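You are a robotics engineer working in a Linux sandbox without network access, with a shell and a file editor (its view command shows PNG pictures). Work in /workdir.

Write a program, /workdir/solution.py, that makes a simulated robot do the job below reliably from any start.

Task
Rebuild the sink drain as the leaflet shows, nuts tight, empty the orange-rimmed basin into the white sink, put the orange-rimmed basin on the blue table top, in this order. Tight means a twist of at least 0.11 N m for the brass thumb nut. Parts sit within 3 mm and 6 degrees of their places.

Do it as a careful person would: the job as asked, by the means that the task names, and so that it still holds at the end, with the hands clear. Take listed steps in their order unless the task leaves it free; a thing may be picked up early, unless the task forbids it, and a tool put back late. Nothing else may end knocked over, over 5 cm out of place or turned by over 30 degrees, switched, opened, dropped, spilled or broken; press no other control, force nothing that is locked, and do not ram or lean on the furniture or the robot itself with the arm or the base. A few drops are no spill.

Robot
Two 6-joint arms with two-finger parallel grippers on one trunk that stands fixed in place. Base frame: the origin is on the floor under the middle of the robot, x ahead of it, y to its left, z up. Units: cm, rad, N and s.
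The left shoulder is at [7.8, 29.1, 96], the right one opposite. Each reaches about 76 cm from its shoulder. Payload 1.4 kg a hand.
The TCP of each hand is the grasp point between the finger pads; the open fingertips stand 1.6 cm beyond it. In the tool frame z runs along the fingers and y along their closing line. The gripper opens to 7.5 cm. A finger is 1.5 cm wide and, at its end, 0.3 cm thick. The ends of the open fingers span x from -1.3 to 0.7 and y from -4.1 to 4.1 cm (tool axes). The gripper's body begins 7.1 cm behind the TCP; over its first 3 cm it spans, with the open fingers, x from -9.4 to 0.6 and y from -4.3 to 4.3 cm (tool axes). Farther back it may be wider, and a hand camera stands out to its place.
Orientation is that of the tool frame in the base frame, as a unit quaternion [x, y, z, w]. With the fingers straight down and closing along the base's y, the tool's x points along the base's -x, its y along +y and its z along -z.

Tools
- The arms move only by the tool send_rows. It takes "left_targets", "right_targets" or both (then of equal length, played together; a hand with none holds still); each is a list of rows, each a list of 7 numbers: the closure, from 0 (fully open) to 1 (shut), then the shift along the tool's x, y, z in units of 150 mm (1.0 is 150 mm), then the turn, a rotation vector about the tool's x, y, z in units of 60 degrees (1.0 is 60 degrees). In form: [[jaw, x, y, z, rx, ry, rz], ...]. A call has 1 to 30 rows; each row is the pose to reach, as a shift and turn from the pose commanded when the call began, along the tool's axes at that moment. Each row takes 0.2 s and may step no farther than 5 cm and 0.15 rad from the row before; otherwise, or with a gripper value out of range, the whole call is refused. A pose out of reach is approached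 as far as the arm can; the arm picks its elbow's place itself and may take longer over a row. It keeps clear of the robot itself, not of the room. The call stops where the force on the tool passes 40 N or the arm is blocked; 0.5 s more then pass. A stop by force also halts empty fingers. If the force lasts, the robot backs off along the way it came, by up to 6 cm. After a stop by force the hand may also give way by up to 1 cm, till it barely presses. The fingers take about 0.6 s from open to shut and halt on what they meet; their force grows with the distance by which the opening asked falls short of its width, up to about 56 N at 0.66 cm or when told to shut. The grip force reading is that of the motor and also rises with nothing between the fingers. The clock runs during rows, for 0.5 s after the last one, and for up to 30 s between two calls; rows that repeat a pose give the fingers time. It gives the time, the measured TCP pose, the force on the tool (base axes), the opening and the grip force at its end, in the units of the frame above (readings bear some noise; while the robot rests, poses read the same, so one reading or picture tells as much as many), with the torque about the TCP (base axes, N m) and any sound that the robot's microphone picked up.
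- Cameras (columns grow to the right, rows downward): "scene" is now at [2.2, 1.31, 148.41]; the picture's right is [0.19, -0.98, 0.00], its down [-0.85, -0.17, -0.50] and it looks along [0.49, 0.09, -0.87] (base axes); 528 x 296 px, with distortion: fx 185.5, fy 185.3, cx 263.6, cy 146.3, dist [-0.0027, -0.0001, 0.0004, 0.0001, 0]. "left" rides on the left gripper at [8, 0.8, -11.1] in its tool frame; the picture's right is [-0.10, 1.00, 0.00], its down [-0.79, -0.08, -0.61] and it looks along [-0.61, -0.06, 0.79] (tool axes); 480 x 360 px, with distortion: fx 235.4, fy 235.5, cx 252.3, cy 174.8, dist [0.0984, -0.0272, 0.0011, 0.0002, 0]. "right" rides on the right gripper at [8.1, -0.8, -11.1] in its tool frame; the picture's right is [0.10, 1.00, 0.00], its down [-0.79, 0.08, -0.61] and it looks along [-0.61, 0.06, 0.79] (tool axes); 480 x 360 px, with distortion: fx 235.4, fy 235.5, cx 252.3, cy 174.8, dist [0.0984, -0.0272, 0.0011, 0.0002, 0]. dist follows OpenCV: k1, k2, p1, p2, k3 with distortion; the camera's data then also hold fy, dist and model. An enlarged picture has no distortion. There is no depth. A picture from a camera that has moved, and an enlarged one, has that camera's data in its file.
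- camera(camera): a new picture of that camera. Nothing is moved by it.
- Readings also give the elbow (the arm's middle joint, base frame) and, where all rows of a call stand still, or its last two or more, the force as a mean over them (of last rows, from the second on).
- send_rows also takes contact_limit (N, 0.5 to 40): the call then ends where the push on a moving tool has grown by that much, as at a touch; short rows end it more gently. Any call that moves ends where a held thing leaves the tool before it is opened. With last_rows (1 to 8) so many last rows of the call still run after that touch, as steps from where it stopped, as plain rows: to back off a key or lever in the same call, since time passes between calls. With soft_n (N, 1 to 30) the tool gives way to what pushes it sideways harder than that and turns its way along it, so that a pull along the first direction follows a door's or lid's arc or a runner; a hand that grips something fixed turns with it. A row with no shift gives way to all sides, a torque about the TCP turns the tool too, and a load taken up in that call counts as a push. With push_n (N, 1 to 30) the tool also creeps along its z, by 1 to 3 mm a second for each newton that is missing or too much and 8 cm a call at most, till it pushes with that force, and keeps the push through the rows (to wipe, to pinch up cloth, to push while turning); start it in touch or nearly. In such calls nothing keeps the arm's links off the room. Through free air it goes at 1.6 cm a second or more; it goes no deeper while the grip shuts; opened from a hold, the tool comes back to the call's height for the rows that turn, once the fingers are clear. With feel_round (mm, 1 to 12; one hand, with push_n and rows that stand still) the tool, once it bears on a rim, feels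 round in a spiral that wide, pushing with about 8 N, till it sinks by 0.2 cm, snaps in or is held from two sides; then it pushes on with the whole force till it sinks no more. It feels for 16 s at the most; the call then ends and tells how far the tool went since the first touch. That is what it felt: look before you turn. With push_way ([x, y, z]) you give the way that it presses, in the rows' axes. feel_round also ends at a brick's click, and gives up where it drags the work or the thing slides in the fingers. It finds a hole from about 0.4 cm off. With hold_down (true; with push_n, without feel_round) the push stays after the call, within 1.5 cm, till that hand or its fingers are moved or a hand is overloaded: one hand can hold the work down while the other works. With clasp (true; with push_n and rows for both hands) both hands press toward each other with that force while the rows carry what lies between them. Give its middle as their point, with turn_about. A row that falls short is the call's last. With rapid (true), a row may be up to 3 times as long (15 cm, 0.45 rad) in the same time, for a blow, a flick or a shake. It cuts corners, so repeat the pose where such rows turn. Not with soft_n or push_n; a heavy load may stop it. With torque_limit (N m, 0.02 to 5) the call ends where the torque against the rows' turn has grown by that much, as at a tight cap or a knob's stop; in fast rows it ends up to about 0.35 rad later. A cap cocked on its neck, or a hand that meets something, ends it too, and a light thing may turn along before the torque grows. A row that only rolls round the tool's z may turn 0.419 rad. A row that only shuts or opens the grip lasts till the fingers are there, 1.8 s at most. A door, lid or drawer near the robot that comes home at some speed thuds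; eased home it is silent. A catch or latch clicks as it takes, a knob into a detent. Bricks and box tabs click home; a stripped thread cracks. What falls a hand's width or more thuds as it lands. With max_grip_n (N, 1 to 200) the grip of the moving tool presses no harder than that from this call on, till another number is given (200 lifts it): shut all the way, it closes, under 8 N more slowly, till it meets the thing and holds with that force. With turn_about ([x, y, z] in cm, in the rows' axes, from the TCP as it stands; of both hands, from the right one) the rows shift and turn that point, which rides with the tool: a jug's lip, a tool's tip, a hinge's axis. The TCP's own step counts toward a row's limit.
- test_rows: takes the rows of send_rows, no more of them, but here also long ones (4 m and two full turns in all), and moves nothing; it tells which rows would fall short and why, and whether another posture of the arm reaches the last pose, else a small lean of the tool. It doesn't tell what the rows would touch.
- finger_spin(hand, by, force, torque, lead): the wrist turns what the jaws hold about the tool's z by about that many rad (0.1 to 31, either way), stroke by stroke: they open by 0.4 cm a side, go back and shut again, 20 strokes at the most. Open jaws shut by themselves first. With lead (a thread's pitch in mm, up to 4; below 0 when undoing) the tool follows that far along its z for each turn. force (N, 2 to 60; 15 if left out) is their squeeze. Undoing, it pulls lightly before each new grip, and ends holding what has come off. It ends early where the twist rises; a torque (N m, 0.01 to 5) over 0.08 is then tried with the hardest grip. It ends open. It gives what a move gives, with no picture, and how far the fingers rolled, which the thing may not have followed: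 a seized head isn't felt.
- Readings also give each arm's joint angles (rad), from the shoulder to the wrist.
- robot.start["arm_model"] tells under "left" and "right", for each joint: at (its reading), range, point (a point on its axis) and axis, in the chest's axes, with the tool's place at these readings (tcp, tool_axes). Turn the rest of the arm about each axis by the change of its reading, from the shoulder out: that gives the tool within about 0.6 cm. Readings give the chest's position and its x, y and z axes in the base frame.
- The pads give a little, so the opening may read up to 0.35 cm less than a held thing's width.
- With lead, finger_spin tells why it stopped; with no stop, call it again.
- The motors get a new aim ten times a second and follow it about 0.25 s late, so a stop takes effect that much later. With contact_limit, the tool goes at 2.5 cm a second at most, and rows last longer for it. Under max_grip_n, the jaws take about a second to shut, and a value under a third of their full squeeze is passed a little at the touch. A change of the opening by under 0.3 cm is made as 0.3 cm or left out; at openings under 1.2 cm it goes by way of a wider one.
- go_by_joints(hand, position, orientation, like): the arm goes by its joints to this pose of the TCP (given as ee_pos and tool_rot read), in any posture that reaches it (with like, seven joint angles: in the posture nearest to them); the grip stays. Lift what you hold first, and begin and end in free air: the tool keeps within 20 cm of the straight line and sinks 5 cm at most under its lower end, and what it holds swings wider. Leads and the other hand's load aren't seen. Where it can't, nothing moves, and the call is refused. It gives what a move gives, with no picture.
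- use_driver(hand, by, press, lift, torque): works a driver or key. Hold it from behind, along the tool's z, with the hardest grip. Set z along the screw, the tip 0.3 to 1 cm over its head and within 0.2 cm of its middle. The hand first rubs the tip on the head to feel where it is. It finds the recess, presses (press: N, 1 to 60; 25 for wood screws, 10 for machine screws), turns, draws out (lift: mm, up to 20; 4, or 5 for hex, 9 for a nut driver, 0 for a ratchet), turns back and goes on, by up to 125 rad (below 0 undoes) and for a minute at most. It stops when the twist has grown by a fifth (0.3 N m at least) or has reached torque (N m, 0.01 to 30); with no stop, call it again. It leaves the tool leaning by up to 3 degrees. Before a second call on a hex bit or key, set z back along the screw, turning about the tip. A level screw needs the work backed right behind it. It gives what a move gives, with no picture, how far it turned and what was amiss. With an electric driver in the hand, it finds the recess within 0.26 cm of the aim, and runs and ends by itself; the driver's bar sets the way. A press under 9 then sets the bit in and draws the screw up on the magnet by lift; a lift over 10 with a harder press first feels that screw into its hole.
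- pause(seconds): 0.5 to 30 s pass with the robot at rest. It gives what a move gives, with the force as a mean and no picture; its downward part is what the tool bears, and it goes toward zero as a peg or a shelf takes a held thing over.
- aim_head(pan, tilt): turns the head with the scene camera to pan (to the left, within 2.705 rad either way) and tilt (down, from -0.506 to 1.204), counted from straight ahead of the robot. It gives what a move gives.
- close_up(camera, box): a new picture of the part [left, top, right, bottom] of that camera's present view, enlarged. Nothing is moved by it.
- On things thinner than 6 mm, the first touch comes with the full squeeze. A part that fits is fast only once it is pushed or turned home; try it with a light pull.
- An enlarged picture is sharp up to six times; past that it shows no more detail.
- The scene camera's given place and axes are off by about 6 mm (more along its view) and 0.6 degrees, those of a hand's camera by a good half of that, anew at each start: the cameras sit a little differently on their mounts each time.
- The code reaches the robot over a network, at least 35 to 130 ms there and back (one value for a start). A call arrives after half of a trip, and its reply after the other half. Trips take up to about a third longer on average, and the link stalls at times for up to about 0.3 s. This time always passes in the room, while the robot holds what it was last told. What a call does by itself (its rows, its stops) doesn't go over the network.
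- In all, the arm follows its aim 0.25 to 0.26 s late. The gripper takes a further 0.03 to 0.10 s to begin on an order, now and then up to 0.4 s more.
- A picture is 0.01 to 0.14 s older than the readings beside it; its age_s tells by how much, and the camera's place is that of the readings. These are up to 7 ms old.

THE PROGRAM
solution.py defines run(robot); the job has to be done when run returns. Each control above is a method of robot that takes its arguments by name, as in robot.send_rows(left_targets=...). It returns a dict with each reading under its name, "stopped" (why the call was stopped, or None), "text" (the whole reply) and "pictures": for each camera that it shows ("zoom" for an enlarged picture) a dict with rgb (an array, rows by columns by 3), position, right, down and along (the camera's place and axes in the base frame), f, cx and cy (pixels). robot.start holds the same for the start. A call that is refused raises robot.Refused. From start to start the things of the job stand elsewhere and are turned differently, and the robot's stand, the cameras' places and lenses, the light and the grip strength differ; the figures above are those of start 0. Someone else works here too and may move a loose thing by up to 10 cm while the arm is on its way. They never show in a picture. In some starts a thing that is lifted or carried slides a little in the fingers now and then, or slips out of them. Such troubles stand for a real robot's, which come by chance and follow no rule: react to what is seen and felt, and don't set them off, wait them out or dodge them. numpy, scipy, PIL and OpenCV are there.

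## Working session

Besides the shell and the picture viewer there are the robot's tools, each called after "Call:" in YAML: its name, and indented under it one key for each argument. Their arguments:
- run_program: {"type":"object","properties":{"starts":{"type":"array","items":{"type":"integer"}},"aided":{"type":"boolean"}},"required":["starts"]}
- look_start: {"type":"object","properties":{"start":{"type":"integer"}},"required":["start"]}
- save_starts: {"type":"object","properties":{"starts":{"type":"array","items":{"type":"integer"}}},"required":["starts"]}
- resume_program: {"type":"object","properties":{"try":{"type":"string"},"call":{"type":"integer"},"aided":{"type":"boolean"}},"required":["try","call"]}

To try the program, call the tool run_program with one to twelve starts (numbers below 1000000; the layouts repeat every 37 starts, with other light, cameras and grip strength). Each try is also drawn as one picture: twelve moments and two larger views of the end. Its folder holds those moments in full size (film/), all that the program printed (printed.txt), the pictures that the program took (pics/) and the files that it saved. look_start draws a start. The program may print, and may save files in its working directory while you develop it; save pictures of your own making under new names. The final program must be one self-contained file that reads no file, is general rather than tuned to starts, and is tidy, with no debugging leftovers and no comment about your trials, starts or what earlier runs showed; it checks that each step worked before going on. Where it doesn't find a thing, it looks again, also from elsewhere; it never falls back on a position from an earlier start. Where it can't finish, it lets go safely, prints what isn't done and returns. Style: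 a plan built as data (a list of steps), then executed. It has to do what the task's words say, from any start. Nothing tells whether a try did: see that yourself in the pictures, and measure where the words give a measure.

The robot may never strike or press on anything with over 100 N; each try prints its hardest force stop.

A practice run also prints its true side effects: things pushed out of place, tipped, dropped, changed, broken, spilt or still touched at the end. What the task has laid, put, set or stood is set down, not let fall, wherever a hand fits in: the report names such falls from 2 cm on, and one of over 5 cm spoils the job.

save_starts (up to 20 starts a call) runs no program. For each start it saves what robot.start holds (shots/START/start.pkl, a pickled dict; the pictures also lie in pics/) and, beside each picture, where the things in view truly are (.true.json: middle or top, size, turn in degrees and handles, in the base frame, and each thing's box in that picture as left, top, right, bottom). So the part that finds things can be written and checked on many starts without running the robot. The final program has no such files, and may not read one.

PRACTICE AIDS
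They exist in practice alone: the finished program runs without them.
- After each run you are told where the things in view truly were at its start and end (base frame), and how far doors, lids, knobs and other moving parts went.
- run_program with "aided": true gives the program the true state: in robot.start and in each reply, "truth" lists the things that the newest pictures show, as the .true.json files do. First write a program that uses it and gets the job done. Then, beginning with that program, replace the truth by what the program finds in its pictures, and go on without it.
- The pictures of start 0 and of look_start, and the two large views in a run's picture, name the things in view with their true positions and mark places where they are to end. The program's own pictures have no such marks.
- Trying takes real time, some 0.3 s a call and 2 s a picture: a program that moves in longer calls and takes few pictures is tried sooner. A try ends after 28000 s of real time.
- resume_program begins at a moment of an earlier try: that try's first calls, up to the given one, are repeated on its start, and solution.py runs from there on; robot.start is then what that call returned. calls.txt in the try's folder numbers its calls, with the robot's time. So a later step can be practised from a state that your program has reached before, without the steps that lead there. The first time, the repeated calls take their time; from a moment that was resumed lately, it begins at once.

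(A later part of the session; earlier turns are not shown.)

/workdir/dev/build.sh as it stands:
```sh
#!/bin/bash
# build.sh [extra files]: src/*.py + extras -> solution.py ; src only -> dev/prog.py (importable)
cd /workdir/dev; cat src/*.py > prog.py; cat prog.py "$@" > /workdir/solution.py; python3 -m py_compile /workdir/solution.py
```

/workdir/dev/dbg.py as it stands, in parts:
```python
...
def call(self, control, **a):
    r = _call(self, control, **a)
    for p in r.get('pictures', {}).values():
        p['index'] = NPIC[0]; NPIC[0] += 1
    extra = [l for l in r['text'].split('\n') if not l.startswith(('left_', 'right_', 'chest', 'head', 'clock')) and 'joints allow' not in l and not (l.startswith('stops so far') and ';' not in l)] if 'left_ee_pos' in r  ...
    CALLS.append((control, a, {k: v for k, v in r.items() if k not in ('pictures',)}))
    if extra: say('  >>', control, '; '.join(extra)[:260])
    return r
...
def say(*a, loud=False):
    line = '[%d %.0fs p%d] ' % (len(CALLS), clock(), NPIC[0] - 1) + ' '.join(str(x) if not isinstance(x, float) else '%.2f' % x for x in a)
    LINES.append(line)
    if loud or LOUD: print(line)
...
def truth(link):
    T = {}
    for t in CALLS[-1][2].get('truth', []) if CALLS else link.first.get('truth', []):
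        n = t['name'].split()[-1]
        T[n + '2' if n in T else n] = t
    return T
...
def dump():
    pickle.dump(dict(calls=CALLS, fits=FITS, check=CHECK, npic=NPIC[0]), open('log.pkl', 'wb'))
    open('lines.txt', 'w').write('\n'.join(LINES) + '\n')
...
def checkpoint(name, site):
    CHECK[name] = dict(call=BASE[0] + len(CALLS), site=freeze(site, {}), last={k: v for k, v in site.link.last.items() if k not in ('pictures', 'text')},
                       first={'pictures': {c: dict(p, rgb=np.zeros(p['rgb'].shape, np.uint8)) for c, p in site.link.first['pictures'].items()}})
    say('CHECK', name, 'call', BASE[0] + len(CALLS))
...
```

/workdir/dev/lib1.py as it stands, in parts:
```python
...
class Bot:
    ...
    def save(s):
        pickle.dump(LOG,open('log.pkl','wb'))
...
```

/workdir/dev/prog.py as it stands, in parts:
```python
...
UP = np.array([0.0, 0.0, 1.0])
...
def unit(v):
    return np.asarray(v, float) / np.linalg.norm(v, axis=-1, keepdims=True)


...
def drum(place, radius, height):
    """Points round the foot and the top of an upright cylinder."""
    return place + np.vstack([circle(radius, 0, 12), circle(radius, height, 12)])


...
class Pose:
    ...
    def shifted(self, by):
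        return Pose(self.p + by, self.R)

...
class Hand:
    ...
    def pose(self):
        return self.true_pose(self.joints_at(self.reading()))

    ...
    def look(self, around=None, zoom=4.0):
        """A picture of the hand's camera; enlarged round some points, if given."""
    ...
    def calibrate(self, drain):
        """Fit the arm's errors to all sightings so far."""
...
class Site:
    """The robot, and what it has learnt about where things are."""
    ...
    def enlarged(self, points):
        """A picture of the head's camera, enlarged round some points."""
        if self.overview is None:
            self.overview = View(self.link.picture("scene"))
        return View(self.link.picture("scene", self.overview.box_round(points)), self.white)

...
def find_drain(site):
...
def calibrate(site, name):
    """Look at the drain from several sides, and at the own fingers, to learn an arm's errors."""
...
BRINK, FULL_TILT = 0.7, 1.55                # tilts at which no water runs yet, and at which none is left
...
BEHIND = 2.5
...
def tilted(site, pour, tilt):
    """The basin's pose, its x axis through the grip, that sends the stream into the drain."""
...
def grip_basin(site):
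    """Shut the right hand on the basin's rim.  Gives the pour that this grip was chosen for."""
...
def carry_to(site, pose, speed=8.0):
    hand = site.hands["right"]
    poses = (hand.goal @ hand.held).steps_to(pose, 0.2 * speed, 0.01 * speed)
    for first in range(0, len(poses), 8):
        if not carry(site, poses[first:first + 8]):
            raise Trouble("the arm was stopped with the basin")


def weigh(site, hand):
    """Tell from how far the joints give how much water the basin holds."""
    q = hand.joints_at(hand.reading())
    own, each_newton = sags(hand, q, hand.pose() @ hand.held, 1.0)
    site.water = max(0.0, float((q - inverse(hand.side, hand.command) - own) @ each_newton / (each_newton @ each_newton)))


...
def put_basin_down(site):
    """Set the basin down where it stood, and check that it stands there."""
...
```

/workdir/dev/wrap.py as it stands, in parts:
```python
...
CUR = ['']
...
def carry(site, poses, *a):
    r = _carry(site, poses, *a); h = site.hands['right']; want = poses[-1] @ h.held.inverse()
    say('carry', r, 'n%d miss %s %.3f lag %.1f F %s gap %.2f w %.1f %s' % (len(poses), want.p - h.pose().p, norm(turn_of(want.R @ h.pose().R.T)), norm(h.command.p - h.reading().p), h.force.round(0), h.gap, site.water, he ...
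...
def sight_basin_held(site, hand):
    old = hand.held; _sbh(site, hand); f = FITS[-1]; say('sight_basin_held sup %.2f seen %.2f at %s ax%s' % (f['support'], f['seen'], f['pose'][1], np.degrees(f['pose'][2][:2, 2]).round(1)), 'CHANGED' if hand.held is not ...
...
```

Call:
run_program:
  starts: [11,48,85,122,159,196,233,270]
  aided: true

```text
start 11: the program ran to its end; ended at 123 s after 64 calls; force stops 0; side effects: spilled 9 ml or g; something was spilt; picture: runs/037_start11/film.png
truly, at the start (base frame, cm): teal trap cup middle [32.4, 35.2, 76.0], turned -114.0 degrees; orange float ball middle [21.4, 16.0, 75.1], turned 162.0 degrees; black seal ring middle [50.1, 42.0, 74.4], turned -57.0 degrees; blue dip funnel middle [27.3, 15.7, 75.7], turned 178.0 degrees; yellow hair sieve middle [43.0, 12.0, 74.7], turned 175.0 degrees; cream drain grate middle [49.3, 21.6, 75.1], turned -87.0 degrees; brass thumb nut middle [23.1, 32.2, 74.7], turned 64.0 degrees; brass thumb nut middle [33.9, 19.5, 74.7], turned -109.0 degrees; orange-rimmed basin middle [52.9, -44.6, 79.8], turned 176.0 degrees; blue table top top [52.9, -10.0, 74.0], turned -90.0 degrees; grey ball rest middle [25.9, 23.0, 74.2], turned -90.0 degrees
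truly, at the end (base frame, cm): teal trap cup middle [32.4, 35.2, 76.0], turned -114.0 degrees; orange float ball middle [21.4, 16.0, 75.1], turned 162.0 degrees; black seal ring middle [50.1, 42.0, 74.4], turned -57.0 degrees; blue dip funnel middle [27.3, 15.7, 75.7], turned 178.0 degrees; yellow hair sieve middle [43.0, 12.0, 74.7], turned 175.0 degrees; cream drain grate middle [49.3, 21.6, 75.1], turned -87.0 degrees; brass thumb nut middle [23.1, 32.2, 74.7], turned 64.0 degrees; brass thumb nut middle [33.9, 19.5, 74.7], turned -109.0 degrees; orange-rimmed basin middle [52.5, -45.5, 79.8], turned 171.0 degrees; blue table top top [52.9, -10.0, 74.0], turned -90.0 degrees; grey ball rest middle [25.9, 23.0, 74.2], turned -90.0 degrees
[64 123s p21] 2.50 0.10 [-150.  -90.] 10.00 3.44 1.94 (array([0.1, 2.3]), np.float64(81.4), 39) (array([0.5, 0.4]), np.float64(72.0), 87)

start 48: the program ran to its end; ended at 120 s after 64 calls; force stops 0; side effects: spilled 9 ml or g; something was spilt; picture: runs/037_start48/film.png
truly, at the start (base frame, cm): teal trap cup middle [32.4, 35.2, 76.0], turned -114.0 degrees; orange float ball middle [21.4, 16.0, 75.1], turned 162.0 degrees; black seal ring middle [50.1, 42.0, 74.4], turned -57.0 degrees; blue dip funnel middle [27.3, 15.7, 75.7], turned 178.0 degrees; yellow hair sieve middle [43.0, 12.0, 74.7], turned 175.0 degrees; cream drain grate middle [49.3, 21.6, 75.1], turned -87.0 degrees; brass thumb nut middle [23.1, 32.2, 74.7], turned 64.0 degrees; brass thumb nut middle [33.9, 19.5, 74.7], turned -109.0 degrees; orange-rimmed basin middle [52.9, -44.6, 79.8], turned 176.0 degrees; blue table top top [52.9, -10.0, 74.0], turned -90.0 degrees; grey ball rest middle [25.9, 23.0, 74.2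], turned -90.0 degrees
truly, at the end (base frame, cm): teal trap cup middle [32.4, 35.2, 76.0], turned -114.0 degrees; orange float ball middle [21.4, 16.0, 75.1], turned 162.0 degrees; black seal ring middle [50.1, 42.0, 74.4], turned -57.0 degrees; blue dip funnel middle [27.3, 15.7, 75.7], turned 178.0 degrees; yellow hair sieve middle [43.0, 12.0, 74.7], turned 175.0 degrees; cream drain grate middle [49.3, 21.6, 75.1], turned -87.0 degrees; brass thumb nut middle [23.1, 32.2, 74.7], turned 64.0 degrees; brass thumb nut middle [33.9, 19.5, 74.7], turned -109.0 degrees; orange-rimmed basin middle [52.6, -45.1, 79.8], turned 173.0 degrees; blue table top top [52.9, -10.0, 74.0], turned -90.0 degrees; grey ball rest middle [25.9, 23.0, 74.2], turned -90.0 degrees
[64 120s p21] 2.50 0.14 [-150.  -90.] 10.00 3.18 1.92 (array([0.2, 2.5]), np.float64(81.5), 39) (array([0.7, 0.4]), np.float64(72.1), 87)

start 85: the program ran to its end; ended at 122 s after 64 calls; force stops 0; side effects: spilled 30 ml or g; something was spilt; picture: runs/037_start85/film.png
truly, at the start (base frame, cm): teal trap cup middle [32.4, 35.2, 76.0], turned -114.0 degrees; orange float ball middle [21.4, 16.0, 75.1], turned 162.0 degrees; black seal ring middle [50.1, 42.0, 74.4], turned -57.0 degrees; blue dip funnel middle [27.3, 15.7, 75.7], turned 178.0 degrees; yellow hair sieve middle [43.0, 12.0, 74.7], turned 175.0 degrees; cream drain grate middle [49.3, 21.6, 75.1], turned -87.0 degrees; brass thumb nut middle [23.1, 32.2, 74.7], turned 64.0 degrees; brass thumb nut middle [33.9, 19.5, 74.7], turned -109.0 degrees; orange-rimmed basin middle [52.9, -44.6, 79.8], turned 176.0 degrees; blue table top top [52.9, -10.0, 74.0], turned -90.0 degrees; grey ball rest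 middle [25.9, 23.0, 74.2], turned -90.0 degrees
truly, at the end (base frame, cm): teal trap cup middle [32.4, 35.2, 76.0], turned -114.0 degrees; orange float ball middle [21.4, 16.0, 75.1], turned 162.0 degrees; black seal ring middle [50.1, 42.0, 74.4], turned -57.0 degrees; blue dip funnel middle [27.3, 15.7, 75.7], turned 178.0 degrees; yellow hair sieve middle [43.0, 12.0, 74.7], turned 175.0 degrees; cream drain grate middle [49.3, 21.6, 75.1], turned -87.0 degrees; brass thumb nut middle [23.1, 32.2, 74.7], turned 64.0 degrees; brass thumb nut middle [33.9, 19.5, 74.7], turned -109.0 degrees; orange-rimmed basin middle [53.0, -46.1, 79.8], turned 171.0 degrees; blue table top top [52.9, -10.0, 74.0], turned -90.0 degrees; grey ball rest middle [25.9, 23.0, 74.2], turned -90.0 degrees
[64 122s p21] 2.50 110 [-150.  -90.] 10.00 3.61 1.95 (array([0.3, 2.5]), np.float64(81.6), 37) (array([ 0.4, -0.1]), np.float64(71.4), 84)

start 122: the program ran to its end; ended at 123 s after 64 calls; force stops 0; side effects: spilled 25 ml or g; something was spilt; picture: runs/037_start122/film.png
truly, at the start (base frame, cm): teal trap cup middle [32.4, 35.2, 76.0], turned -114.0 degrees; orange float ball middle [21.4, 16.0, 75.1], turned 162.0 degrees; black seal ring middle [50.1, 42.0, 74.4], turned -57.0 degrees; blue dip funnel middle [27.3, 15.7, 75.7], turned 178.0 degrees; yellow hair sieve middle [43.0, 12.0, 74.7], turned 175.0 degrees; cream drain grate middle [49.3, 21.6, 75.1], turned -87.0 degrees; brass thumb nut middle [23.1, 32.2, 74.7], turned 64.0 degrees; brass thumb nut middle [33.9, 19.5, 74.7], turned -109.0 degrees; orange-rimmed basin middle [52.9, -44.6, 79.8], turned 176.0 degrees; blue table top top [52.9, -10.0, 74.0], turned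 -90.0 degrees; grey ball rest middle [25.9, 23.0, 74.2], turned -90.0 degrees
truly, at the end (base frame, cm): teal trap cup middle [32.4, 35.2, 76.0], turned -114.0 degrees; orange float ball middle [21.4, 16.0, 75.1], turned 162.0 degrees; black seal ring middle [50.1, 42.0, 74.4], turned -57.0 degrees; blue dip funnel middle [27.3, 15.7, 75.7], turned 178.0 degrees; yellow hair sieve middle [43.0, 12.0, 74.7], turned 175.0 degrees; cream drain grate middle [49.3, 21.6, 75.1], turned -87.0 degrees; brass thumb nut middle [23.1, 32.2, 74.7], turned 64.0 degrees; brass thumb nut middle [33.9, 19.5, 74.7], turned -109.0 degrees; orange-rimmed basin middle [53.0, -45.6, 79.8], turned 170.0 degrees; blue table top top [52.9, -10.0, 74.0], turned -90.0 degrees; grey ball rest middle [25.9, 23.0, 74.2], turned -90.0 degrees
[64 123s p21] 2.50 170 [-150.  -75.] 4.00 3.20 1.85 (array([-1.,  3.]), np.float64(80.6), 41) (array([-0.6,  2. ]), np.float64(72.1), 90)

start 159: the program ran to its end; ended at 122 s after 64 calls; force stops 0; side effects: spilled 16 ml or g; something was spilt; picture: runs/037_start159/film.png
truly, at the start (base frame, cm): teal trap cup middle [32.4, 35.2, 76.0], turned -114.0 degrees; orange float ball middle [21.4, 16.0, 75.1], turned 162.0 degrees; black seal ring middle [50.1, 42.0, 74.4], turned -57.0 degrees; blue dip funnel middle [27.3, 15.8, 75.7], turned 178.0 degrees; yellow hair sieve middle [43.0, 12.1, 74.7], turned 175.0 degrees; cream drain grate middle [49.3, 21.6, 75.1], turned -87.0 degrees; brass thumb nut middle [23.1, 32.2, 74.7], turned 64.0 degrees; brass thumb nut middle [33.9, 19.5, 74.7], turned -109.0 degrees; orange-rimmed basin middle [52.9, -44.6, 79.8], turned 176.0 degrees; blue table top top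 [52.9, -10.0, 74.0], turned -90.0 degrees; grey ball rest middle [25.9, 23.0, 74.2], turned -90.0 degrees
truly, at the end (base frame, cm): teal trap cup middle [32.4, 35.2, 76.0], turned -114.0 degrees; orange float ball middle [21.4, 16.0, 75.1], turned 162.0 degrees; black seal ring middle [50.1, 42.0, 74.4], turned -57.0 degrees; blue dip funnel middle [27.3, 15.8, 75.7], turned 178.0 degrees; yellow hair sieve middle [43.0, 12.1, 74.7], turned 175.0 degrees; cream drain grate middle [49.3, 21.6, 75.1], turned -87.0 degrees; brass thumb nut middle [23.1, 32.2, 74.7], turned 64.0 degrees; brass thumb nut middle [33.9, 19.5, 74.7], turned -109.0 degrees; orange-rimmed basin middle [53.8, -45.9, 79.8], turned 172.0 degrees; blue table top top [52.9, -10.0, 74.0], turned -90.0 degrees; grey ball rest middle [25.9, 23.0, 74.2], turned -90.0 degrees
[64 122s p21] 1 110 [-150.  -90.] 10.00 3.64 1.94 (array([0.1, 0.8]), np.float64(80.8), 39) (array([-0.2,  1.1]), np.float64(71.3), 87)

start 196: the program ran to its end; ended at 119 s after 64 calls; force stops 0; side effects: spilled 23 ml or g; something was spilt; picture: runs/037_start196/film.png
truly, at the start (base frame, cm): teal trap cup middle [32.4, 35.2, 76.0], turned -114.0 degrees; orange float ball middle [21.4, 16.0, 75.1], turned 162.0 degrees; black seal ring middle [50.1, 42.0, 74.4], turned -57.0 degrees; blue dip funnel middle [27.3, 15.8, 75.7], turned 178.0 degrees; yellow hair sieve middle [43.0, 12.1, 74.7], turned 175.0 degrees; cream drain grate middle [49.3, 21.6, 75.1], turned -87.0 degrees; brass thumb nut middle [23.1, 32.2, 74.7], turned 64.0 degrees; brass thumb nut middle [33.9, 19.5, 74.7], turned -109.0 degrees; orange-rimmed basin middle [52.9, -44.6, 79.8], turned 176.0 degrees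; blue table top top [52.9, -10.0, 74.0], turned -90.0 degrees; grey ball rest middle [25.9, 23.0, 74.2], turned -90.0 degrees
truly, at the end (base frame, cm): teal trap cup middle [32.4, 35.2, 76.0], turned -114.0 degrees; orange float ball middle [21.4, 16.0, 75.1], turned 162.0 degrees; black seal ring middle [50.1, 42.0, 74.4], turned -57.0 degrees; blue dip funnel middle [27.3, 15.8, 75.7], turned 178.0 degrees; yellow hair sieve middle [43.0, 12.1, 74.7], turned 175.0 degrees; cream drain grate middle [49.3, 21.6, 75.1], turned -87.0 degrees; brass thumb nut middle [23.1, 32.2, 74.7], turned 64.0 degrees; brass thumb nut middle [33.9, 19.5, 74.7], turned -109.0 degrees; orange-rimmed basin middle [52.6, -45.3, 79.8], turned 172.0 degrees; blue table top top [52.9, -10.0, 74.0], turned -90.0 degrees; grey ball rest middle [25.9, 23.0, 74.2], turned -90.0 degrees
[64 119s p21] 1 170 [-150.  -90.] 10.00 3.53 1.92 (array([-0.,  1.]), np.float64(80.7), 39) (array([0.1, 0.1]), np.float64(71.7), 87)

start 233: the program ran to its end; ended at 124 s after 64 calls; force stops 0; side effects: spilled 17 ml or g; something was spilt; picture: runs/037_start233/film.png
truly, at the start (base frame, cm): teal trap cup middle [32.4, 35.2, 76.0], turned -114.0 degrees; orange float ball middle [21.4, 16.0, 75.1], turned 162.0 degrees; black seal ring middle [50.1, 42.0, 74.4], turned -57.0 degrees; blue dip funnel middle [27.3, 15.7, 75.7], turned 178.0 degrees; yellow hair sieve middle [43.0, 12.0, 74.7], turned 175.0 degrees; cream drain grate middle [49.3, 21.6, 75.1], turned -87.0 degrees; brass thumb nut middle [23.1, 32.2, 74.7], turned 64.0 degrees; brass thumb nut middle [33.9, 19.5, 74.7], turned -109.0 degrees; orange-rimmed basin middle [52.9, -44.6, 79.8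], turned 176.0 degrees; blue table top top [52.9, -10.0, 74.0], turned -90.0 degrees; grey ball rest middle [25.9, 23.0, 74.2], turned -90.0 degrees
truly, at the end (base frame, cm): teal trap cup middle [32.4, 35.2, 76.0], turned -114.0 degrees; orange float ball middle [21.4, 16.0, 75.1], turned 162.0 degrees; black seal ring middle [50.1, 42.0, 74.4], turned -57.0 degrees; blue dip funnel middle [27.3, 15.7, 75.7], turned 178.0 degrees; yellow hair sieve middle [43.0, 12.0, 74.7], turned 175.0 degrees; cream drain grate middle [49.3, 21.6, 75.1], turned -87.0 degrees; brass thumb nut middle [23.1, 32.2, 74.7], turned 64.0 degrees; brass thumb nut middle [33.9, 19.5, 74.7], turned -109.0 degrees; orange-rimmed basin middle [53.0, -45.0, 79.8], turned 174.0 degrees; blue table top top [52.9, -10.0, 74.0], turned -90.0 degrees; grey ball rest middle [25.9, 23.0, 74.2], turned -90.0 degrees
[64 123s p21] 3.80 110 [-150.  -90.] 10.00 3.60 1.92 (array([0.4, 3.7]), np.float64(82.6), 39) (array([ 0.5, -0.1]), np.float64(71.7), 87)

start 270: the program ran to its end; ended at 119 s after 64 calls; force stops 0; side effects: spilled 15 ml or g; something was spilt; picture: runs/037_start270/film.png
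truly, at the start (base frame, cm): teal trap cup middle [32.4, 35.2, 76.0], turned -114.0 degrees; orange float ball middle [21.4, 16.0, 75.1], turned 162.0 degrees; black seal ring middle [50.1, 42.0, 74.4], turned -57.0 degrees; blue dip funnel middle [27.3, 15.7, 75.7], turned 178.0 degrees; yellow hair sieve middle [43.0, 12.0, 74.7], turned 175.0 degrees; cream drain grate middle [49.3, 21.6, 75.1], turned -87.0 degrees; brass thumb nut middle [23.1, 32.2, 74.7], turned 64.0 degrees; brass thumb nut middle [33.9, 19.5, 74.7], turned -109.0 degrees; orange-rimmed basin middle [52.9, -44.6, 79.8], turned 176.0 degrees; blue table top top [52.9, -10.0, 74.0], turned -90.0 degrees; grey ball rest middle [25.9, 23.0, 74.2], turned -90.0 degrees
truly, at the end (base frame, cm): teal trap cup middle [32.4, 35.2, 76.0], turned -114.0 degrees; orange float ball middle [21.4, 16.0, 75.1], turned 162.0 degrees; black seal ring middle [50.1, 42.0, 74.4], turned -57.0 degrees; blue dip funnel middle [27.3, 15.7, 75.7], turned 178.0 degrees; yellow hair sieve middle [43.0, 12.0, 74.7], turned 175.0 degrees; cream drain grate middle [49.3, 21.6, 75.1], turned -87.0 degrees; brass thumb nut middle [23.1, 32.2, 74.7], turned 64.0 degrees; brass thumb nut middle [33.9, 19.5, 74.7], turned -109.0 degrees; orange-rimmed basin middle [52.7, -45.3, 79.8], turned 173.0 degrees; blue table top top [52.9, -10.0, 74.0], turned -90.0 degrees; grey ball rest middle [25.9, 23.0, 74.2], turned -90.0 degrees
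[64 119s p21] 2.50 70 [-135.   -97.5] 10.00 3.50 1.85 (array([1.9, 2.5]), np.float64(81.0), 39) (array([0.5, 1. ]), np.float64(71.7), 89)
```

```bash
cd /workdir; ls runs/037_start85 runs/037_start85/film; grep -v "fit#" runs/037_start85/lines.txt | tail -22 | cut -c1-260
```

```text
runs/037_start85:
calls.txt
film
film.png
lines.txt
log.pkl
pics
printed.txt
solution.py

runs/037_start85/film:
00_0s.png
01_10s.png
02_17s.png
03_33s.png
04_46s.png
05_60s.png
06_71s.png
07_76s.png
08_90s.png
09_106s.png
10_112s.png
11_122s.png
[40 74s p15] sight_basin_held sup 0.61 seen 1.00 at [ 51.65 -44.33  78.89] ax[-2.4  1.3] CHANGED held [ 51.5  -44.81  79.84] ax[-2.4  1.3] basin[ 52.1 -45.5  84.9] y171.0 t3
[41 76s p15] carry True n8 miss [-0.02  0.02  0.03] 0.007 lag 4.6 F [-2. -2. -6.] gap 1.95 w 3.6 held [ 48.44 -32.6   79.69] ax[-1.6  1.1] basin[ 49.1 -33.5  85. ] y165.0 t3
[42 78s p15] carry True n8 miss [-0.07 -0.1   0.01] 0.013 lag 3.4 F [-2. -4. -6.] gap 1.95 w 3.6 held [ 45.44 -20.18  79.29] ax[-0.8  0. ] basin[ 46.1 -21.4  84.5] y159.0 t2
[43 80s p15] carry True n8 miss [-0.17 -0.13 -0.31] 0.020 lag 3.2 F [-1. -1. -5.] gap 1.98 w 3.6 held [42.41 -7.97 79.22] ax[-0.3 -1. ] basin[43.4 -9.1 83.4] y152.0 t2
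[44 82s p15] carry True n2 miss [-0.21 -0.29 -0.21] 0.025 lag 3.4 F [-3. -5. -7.] gap 1.98 w 3.6 held [41.6  -4.78 79.01] ax[-0.2 -1.3] basin[42.5 -5.9 83.2] y150.0 t2
[45 82s p16] sight_basin_held sup 0.53 seen 1.00 at [40.33 -4.5  79.1 ] ax[-3.5 -5.6] CHANGED held [42.04 -4.21 78.68] ax[-3.5 -5.6] basin[42.5 -6.  83.2] y150.0 t2
[46 85s p16] carry True n12 miss [ 0.05 -0.23  0.14] 0.014 lag 3.7 F [ 4.  6. -5.] gap 1.98 w 3.6 held [41.28 11.78 82.65] ax[  0.5 -37.4] basin[42.   7.2 85.5] y158.0 t37
[47 85s p17] sight_basin_held sup 0.32 seen 1.00 at [40.57 11.45 83.14] ax[  2.3 -36.1]  held [41.28 11.78 82.65] ax[  0.5 -37.4] basin[42.   7.1 85.5] y158.0 t37
[48 90s p17] carry True n24 miss [-0.17  0.21  0.47] 0.021 lag 2.8 F [ 1.  2. -2.] gap 1.95 w 3.6 held [41.44  3.25 85.68] ax[ -0.2 -57.3] basin[42.2 -3.  84.7] y180.0 t84
[53 99s p20] carry True n21 miss [-0.09  0.08 -0.12] 0.012 lag 1.4 F [ 2.  2. -3.] gap 1.92 w 0.0 held [41.52 -5.19 79.  ] ax[ 0.1 -0.7] basin[42.3 -6.4 83.6] y151.0 t4
[54 101s p20] carry True n8 miss [-0.33  0.08  0.13] 0.005 lag 1.4 F [ 0.  1. -2.] gap 1.92 w 0.0 held [ 44.75 -17.44  79.05] ax[-0.2  0. ] basin[ 45.7 -18.6  83.9] y157.0 t5
[55 104s p20] carry True n8 miss [-0.18  0.06 -0.07] 0.007 lag 1.6 F [-0.  1. -3.] gap 1.92 w 0.0 held [ 47.58 -29.57  79.37] ax[-0.1  0. ] basin[ 48.6 -30.6  84.3] y163.0 t5
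[56 106s p20] carry True n8 miss [-0.27 -0.05 -0.09] 0.004 lag 2.3 F [-2.  0. -2.] gap 1.92 w 0.0 held [ 50.71 -41.57  79.55] ax[-0.   0.1] basin[ 51.8 -42.5  84.4] y170.0 t5
[57 107s p20] carry True n2 miss [-0.06  0.06 -0.03] 0.009 lag 2.7 F [-1.  1. -1.] gap 1.92 w 0.0 held [ 51.19 -44.75  79.49] ax[ 0.1 -0. ] basin[ 52.3 -45.5  84.3] y171.0 t4
[58 109s p20] carry True n8 miss [-0.49  0.11 -0.64] 0.018 lag 1.9 F [-0.  0. -1.] gap 1.92 w 0.0 held [ 51.8  -44.76  75.59] ax[-1.   0.1] basin[ 52.8 -45.5  80.5] y171.0 t4
[59 110s p20] carry True n5 miss [-0.61  0.09 -0.71] 0.030 lag 0.8 F [-1.  0.  3.] gap 1.92 w 0.0 held [ 51.99 -44.68  75.38] ax[-1.6 -0.5] basin[ 53.  -45.6  80.4] y171.0 t4
[59 110s p20] > release_basin 
[60 112s p20] set_gap r 5.00 -> 5.04 0N basin[ 53.  -46.1  79.8] y171.0 t0
[61 114s p20] < release_basin = None  basin[ 53.  -46.1  79.8] y171.0 t0
[64 122s p21] < basin_in  p21 = [ 52.29 -44.79  73.84]  basin[ 53.  -46.1  79.8] y171.0 t0
[64 122s p21] < find_basin  = [ 52.29 -44.79  74.  ]  basin[ 53.  -46.1  79.8] y171.0 t0
[64 122s p21] 2.50 110 [-150.  -90.] 10.00 3.61 1.95 (array([0.3, 2.5]), np.float64(81.6), 37) (array([ 0.4, -0.1]), np.float64(71.4), 84)
```

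View /workdir/runs/037_start85/film.png

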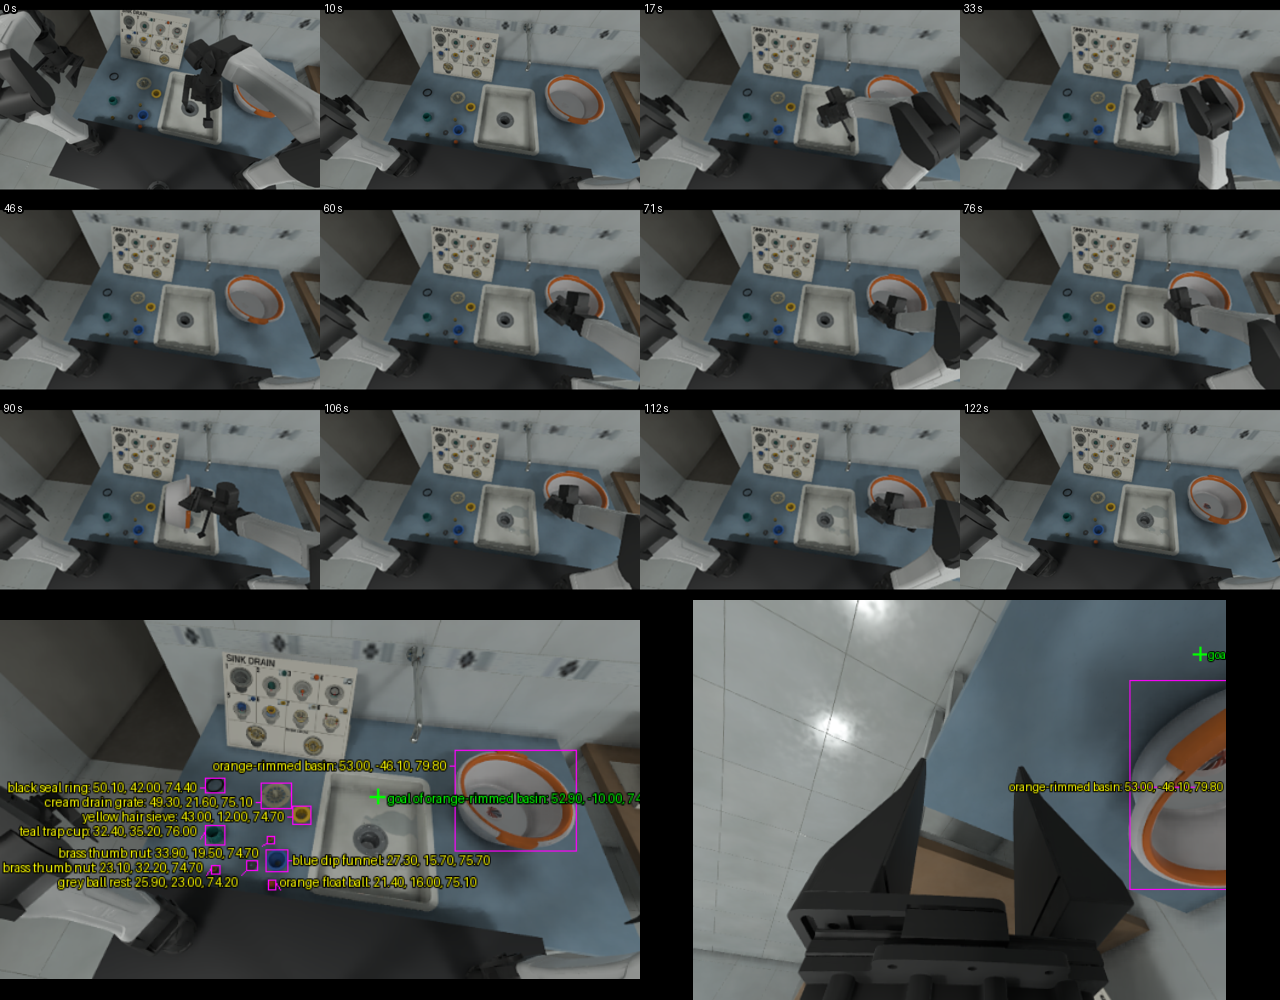

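```bash
cd /workdir; python3 - <<'E'
from PIL import Image, ImageDraw, ImageOps
import glob, json, numpy as np
ims=[]
for s in [11,48,85,122,159,196,233,270]:
    d='runs/037_start%d'%s
    f=sorted(glob.glob(d+'/pics/*.png'))
    print(s,[x.split('/')[-1] for x in f[-4:]], Image.open(sorted(glob.glob(d+'/film/*'))[-1]).size)
    a=Image.open(sorted(glob.glob(d+'/film/*'))[-1]).convert('RGB')
    ims.append((s,a))
W=Image.new('RGB',(1600,800))
for k,(s,a) in enumerate(ims):
    w,h=a.size
    c=a.crop((int(w*.44),int(h*.36),int(w*.74),int(h*.86))).resize((400,400),Image.LANCZOS)
    c=ImageOps.autocontrast(c,cutoff=1); ImageDraw.Draw(c).text((5,5),str(s),fill='red'); W.paste(c,(k%4*400,k//4*400))
W.save('m.png')
E
```

```text
11 ['063_right.png', '064_zoom.png', '066_zoom.png', '082_zoom.png'] (640, 400)
48 ['061_right.png', '062_zoom.png', '064_zoom.png', '080_zoom.png'] (640, 400)
85 ['061_right.png', '062_zoom.png', '064_zoom.png', '080_zoom.png'] (640, 400)
122 ['062_right.png', '063_zoom.png', '065_zoom.png', '081_zoom.png'] (640, 400)
159 ['062_right.png', '063_zoom.png', '065_zoom.png', '081_zoom.png'] (640, 400)
196 ['061_right.png', '062_zoom.png', '065_zoom.png', '081_zoom.png'] (640, 400)
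233 ['063_right.png', '064_zoom.png', '066_zoom.png', '082_zoom.png'] (640, 400)
270 ['062_right.png', '063_zoom.png', '066_zoom.png', '080_zoom.png'] (640, 400)
```

View /workdir/m.png

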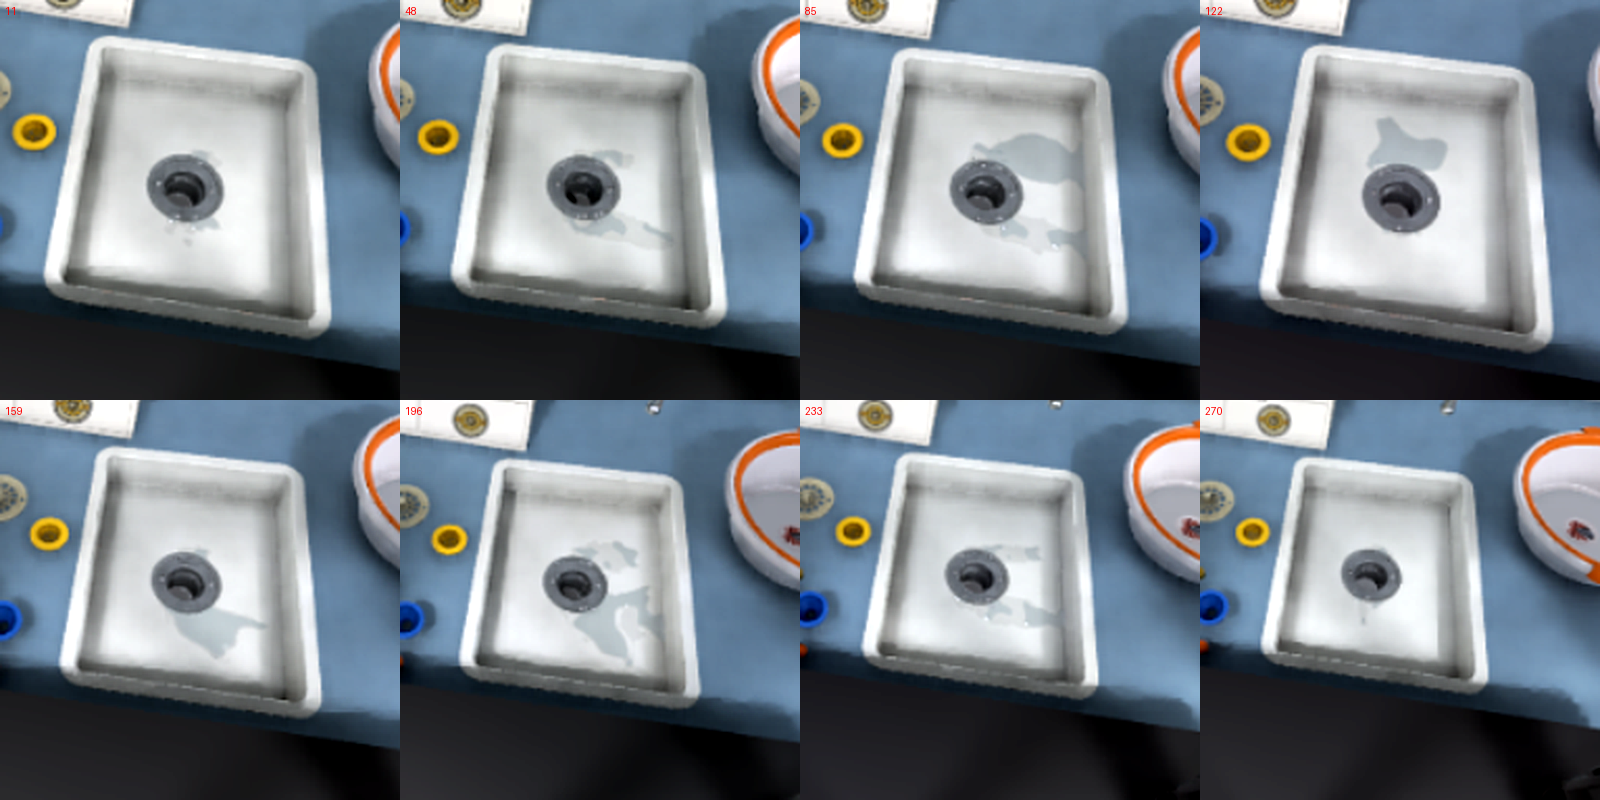

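```bash
cd /workdir; ls runs | tr '\n' ' ' | cut -c1-3000; echo; grep -l -i "spil" -r runs/*/printed.txt runs/*/calls.txt | head; for r in 033 034; do grep -h -A28 "^OPT" runs/${r}_start11/solution.py | cut -c1-240; done
```

```text
002_start1 003_start1 004_start1 005_start1 006_start1 007_start1 008_start1 009_start1 010_start1 011_start1 011_start8 012_start1 012_start8 013_start1 014_start1 015_start1 016_start1 017_start1 018_start1 019_start1 020_start1 021_start1 022_start1 023_start1 024_start1 025_start1 026_start0 026_start11 026_start14 026_start16 026_start17 026_start19 026_start2 026_start3 026_start5 026_start9 027_start11 028_start0 028_start3 029_start1 029_start11 029_start12 029_start2 029_start4 029_start9 030_start11 030_start12 030_start16 030_start18 030_start2 030_start3 030_start5 030_start9 031_start11 031_start12 031_start16 031_start18 031_start2 031_start3 031_start5 031_start9 033_start11 033_start122 033_start159 033_start196 033_start233 033_start270 033_start48 033_start85 034_start11 034_start122 034_start159 034_start196 034_start233 034_start270 034_start48 034_start85 035_start11 035_start122 035_start48 035_start85 036_start11 036_start122 036_start159 036_start196 036_start233 036_start270 036_start48 036_start85 037_start11 037_start122 037_start159 037_start196 037_start233 037_start270 037_start48 037_start85 

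OPT = {241.7: (0, .035), 233.4: (1.5, .035), 232.0: (3, .035), 245.3: (4.5, .035), 217.3: (1.5, .015), 201.1: (3, .1), 199.8: (-1.5, .035), 188.2: (None, .1)}
def truelip(site):
    t = truth(None); b = t['basin']; d = np.array(t['top']['top'][:2] if 'top' in t['top'] else t['top']['centre'][:2]) - (11, 0)
    ax = (site.hands['right'].pose() @ site.hands['right'].held).axis; u = unit(ax[:2]); th = np.radians(b['tilt'])
    return (np.array(b['centre'][:2]) + u * (14 * np.cos(th) + 5.7 * np.sin(th)) - d).round(1), round(b['centre'][2] - 14 * np.sin(th) + 5.7 * np.cos(th), 1), b['tilt']
def run(robot):
    f = robot.start['pictures']['scene']['f']; d, step = OPT[min(OPT, key=lambda k: abs(k - f))]
    try:
        site = Site(robot); CUR[0] = 'basin'
        find_drain(site); calibrate(site, 'right')
        hand = site.hands['right']; left = site.hands['left']
        pour, lip = grip_basin(site)
        if d is not None: lip = -d * rot_z(np.radians(pour[2]))[:2, 0]
        say(d, step, pour, lip, [round(basin_margin(site, hand, tilted(site, pour, lip, t), hand.held), 2) for t in (0, .4, .8, 1.2, 1.65)], loud=True)
        lifted = site.basin.shifted(UP * (CARRY_Z - TABLE_Z))
        carry(hand, [site.basin.shifted(UP * height) for height in (0.7, 1.4, 2.1, 2.8, 3.6, 4.6)] + [lifted], 3.0)
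        carry(hand, between(lifted, tilted(site, pour, lip, 0.0)))
        L = []
        for k, tilt in enumerate(np.r_[0.2, 0.4, 0.55, 0.7, np.arange(0.8, 1.45, step), 1.5, FULL_TILT]):
            carry(hand, [tilted(site, pour, lip, tilt)], 4.0)
            if tilt > 0.9 and k % max(1, round(.1 / step)) == 0:
                hand.look(); site.enlarged(drum(site.drain, 20.0, 10.0)); L.append(truelip(site))
        site.link.call('pause', seconds=3.0)
        if d is None:
            for _ in range(4): site.link.call('pause', seconds=30.0)
        site.enlarged(drum(site.drain, 25.0, 10.0))
        say(*L[:5:2], loud=True)
    except Exception:
        say(traceback.format_exc()[-900:], loud=True)
```

```bash
cd /workdir; python3 - <<'E'
from PIL import Image, ImageDraw, ImageOps
import glob
W=Image.new('RGB',(1600,1000))
for r,s in enumerate([196,159,85]):
    f=sorted(glob.glob('runs/034_start%d/pics/*.png'%s))
    z=[x for x in f if 'right' in x][-6:]
    print(s,[x.split('/')[-1] for x in z])
    for k,x in enumerate(z[:4]):
        a=Image.open(x).convert('RGB'); c=ImageOps.autocontrast(a.resize((400,300),Image.LANCZOS),cutoff=1); ImageDraw.Draw(c).text((5,5),'%d %s'%(s,x[-13:]),fill='red'); W.paste(c,(k*400,r*300))
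W.crop((0,0,1600,900)).save('m.png')
E
```

```text
196 ['078_right.png', '081_right.png', '085_right.png', '088_right.png', '091_right.png', '095_right.png']
159 ['085_right.png', '095_right.png', '105_right.png', '115_right.png', '125_right.png', '135_right.png']
85 ['079_right.png', '084_right.png', '090_right.png', '096_right.png', '101_right.png', '107_right.png']
```

View /workdir/m.png

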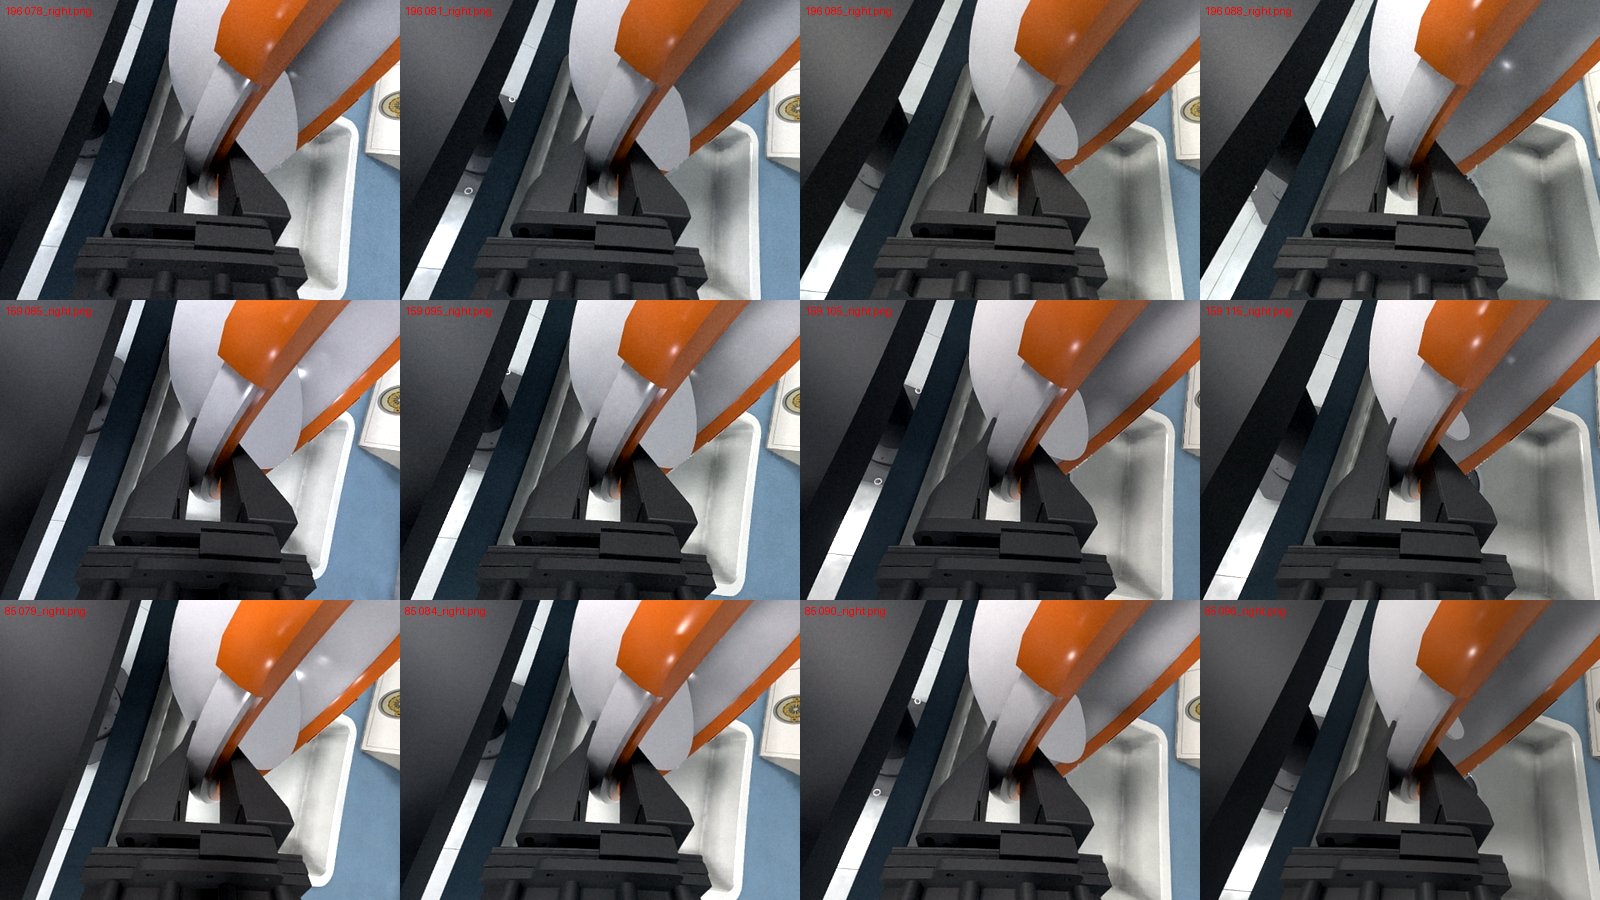

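```bash
cd /workdir/dev; cat > s2.py <<'E'
OPT = {241.7: dict(d=2.5, rate=.14, side=-8), 233.4: dict(d=6.5, rate=.14), 232.0: dict(d=2.5, rate=.07), 245.3: dict(d=2.5, rate=.045, fast=1.15), 217.3: dict(d=2.5, step=.1),
       201.1: dict(d=2.5, rate=.10, high=8), 199.8: dict(d=2.5, rate=.10, wait=4), 188.2: dict(d=2.5, rate=.10, stop=1)}
def truelip(site):
    t = truth(None); b = t['basin']; d = np.array(t['top']['top'][:2] if 'top' in t['top'] else t['top']['centre'][:2]) - (11, 0)
    ax = (site.hands['right'].pose() @ site.hands['right'].held).axis; u = unit(ax[:2]); th = np.radians(b['tilt'])
    return (np.array(b['centre'][:2]) + u * (14 * np.cos(th) + 5.7 * np.sin(th)) - d).round(1), float(round(b['centre'][2] - 14 * np.sin(th) + 5.7 * np.cos(th), 1)), b['tilt']
_tilted = tilted
def run(robot):
    global BEHIND, POURS
    f = robot.start['pictures']['scene']['f']; o = OPT[min(OPT, key=lambda k: abs(k - f))]
    POURS = [p for p in POURS if abs(np.degrees(p[1]) + 90) < 1]
    try:
        site = Site(robot); CUR[0] = 'basin'
        find_drain(site); calibrate(site, 'right')
        hand = site.hands['right']
        pour = grip_basin(site); checkpoint('gripped', site); BEHIND = o['d']
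        T = lambda t: tilted(site, pour, t).shifted(np.array([-o.get('side', 0), 0, o.get('high', 0)]) * min(1, t / BRINK))
        carry(site, [site.basin] * 5, np.linspace(0.2, 1.0, 5))
        carry_to(site, site.basin.shifted(UP * 2.5), 3.0); weigh(site, hand)
        carry_to(site, site.basin.shifted(UP * 5), 3.0); weigh(site, hand); sight_basin_held(site, hand)
        carry_to(site, T(0.0)); sight_basin_held(site, hand)
        carry(site, [T(t) for t in np.linspace(0, BRINK, 13)[1:]]); sight_basin_held(site, hand); L = [truelip(site)]
        if 'step' in o:
            for t in np.r_[np.arange(0.8, 1.45, o['step']), 1.5, FULL_TILT]: carry(site, [T(t - .05), T(t)]); hand.look()
        else:
            ts = np.r_[np.arange(0.8, o.get('fast', 1.33), o['rate'] * .2), np.arange(o.get('fast', 1.33), FULL_TILT, .04), FULL_TILT]
            carry(site, [T(t) for t in ts])
        L.append(truelip(site)); site.link.call('pause', seconds=3.0); w = site.water; site.water = 0.0
        say(o, np.degrees(pour[:2]), pour[2], w, *L, loud=True)
        if 'stop' in o: return
        carry(site, [T(t) for t in np.linspace(FULL_TILT, 0, 22)[1:]])
        put_basin_down(site)
        site.enlarged(drum(site.drain, 25.0, 10.0))
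        for _ in range(o.get('wait', 0)): site.link.call('pause', seconds=30.0)
        site.enlarged(drum(site.drain, 25.0, 10.0))
    except Exception:
        say(traceback.format_exc()[-900:], loud=True)
    finally: dump()
E
./build.sh dbg.py wrap.py s2.py
```

```text
(no output)
```

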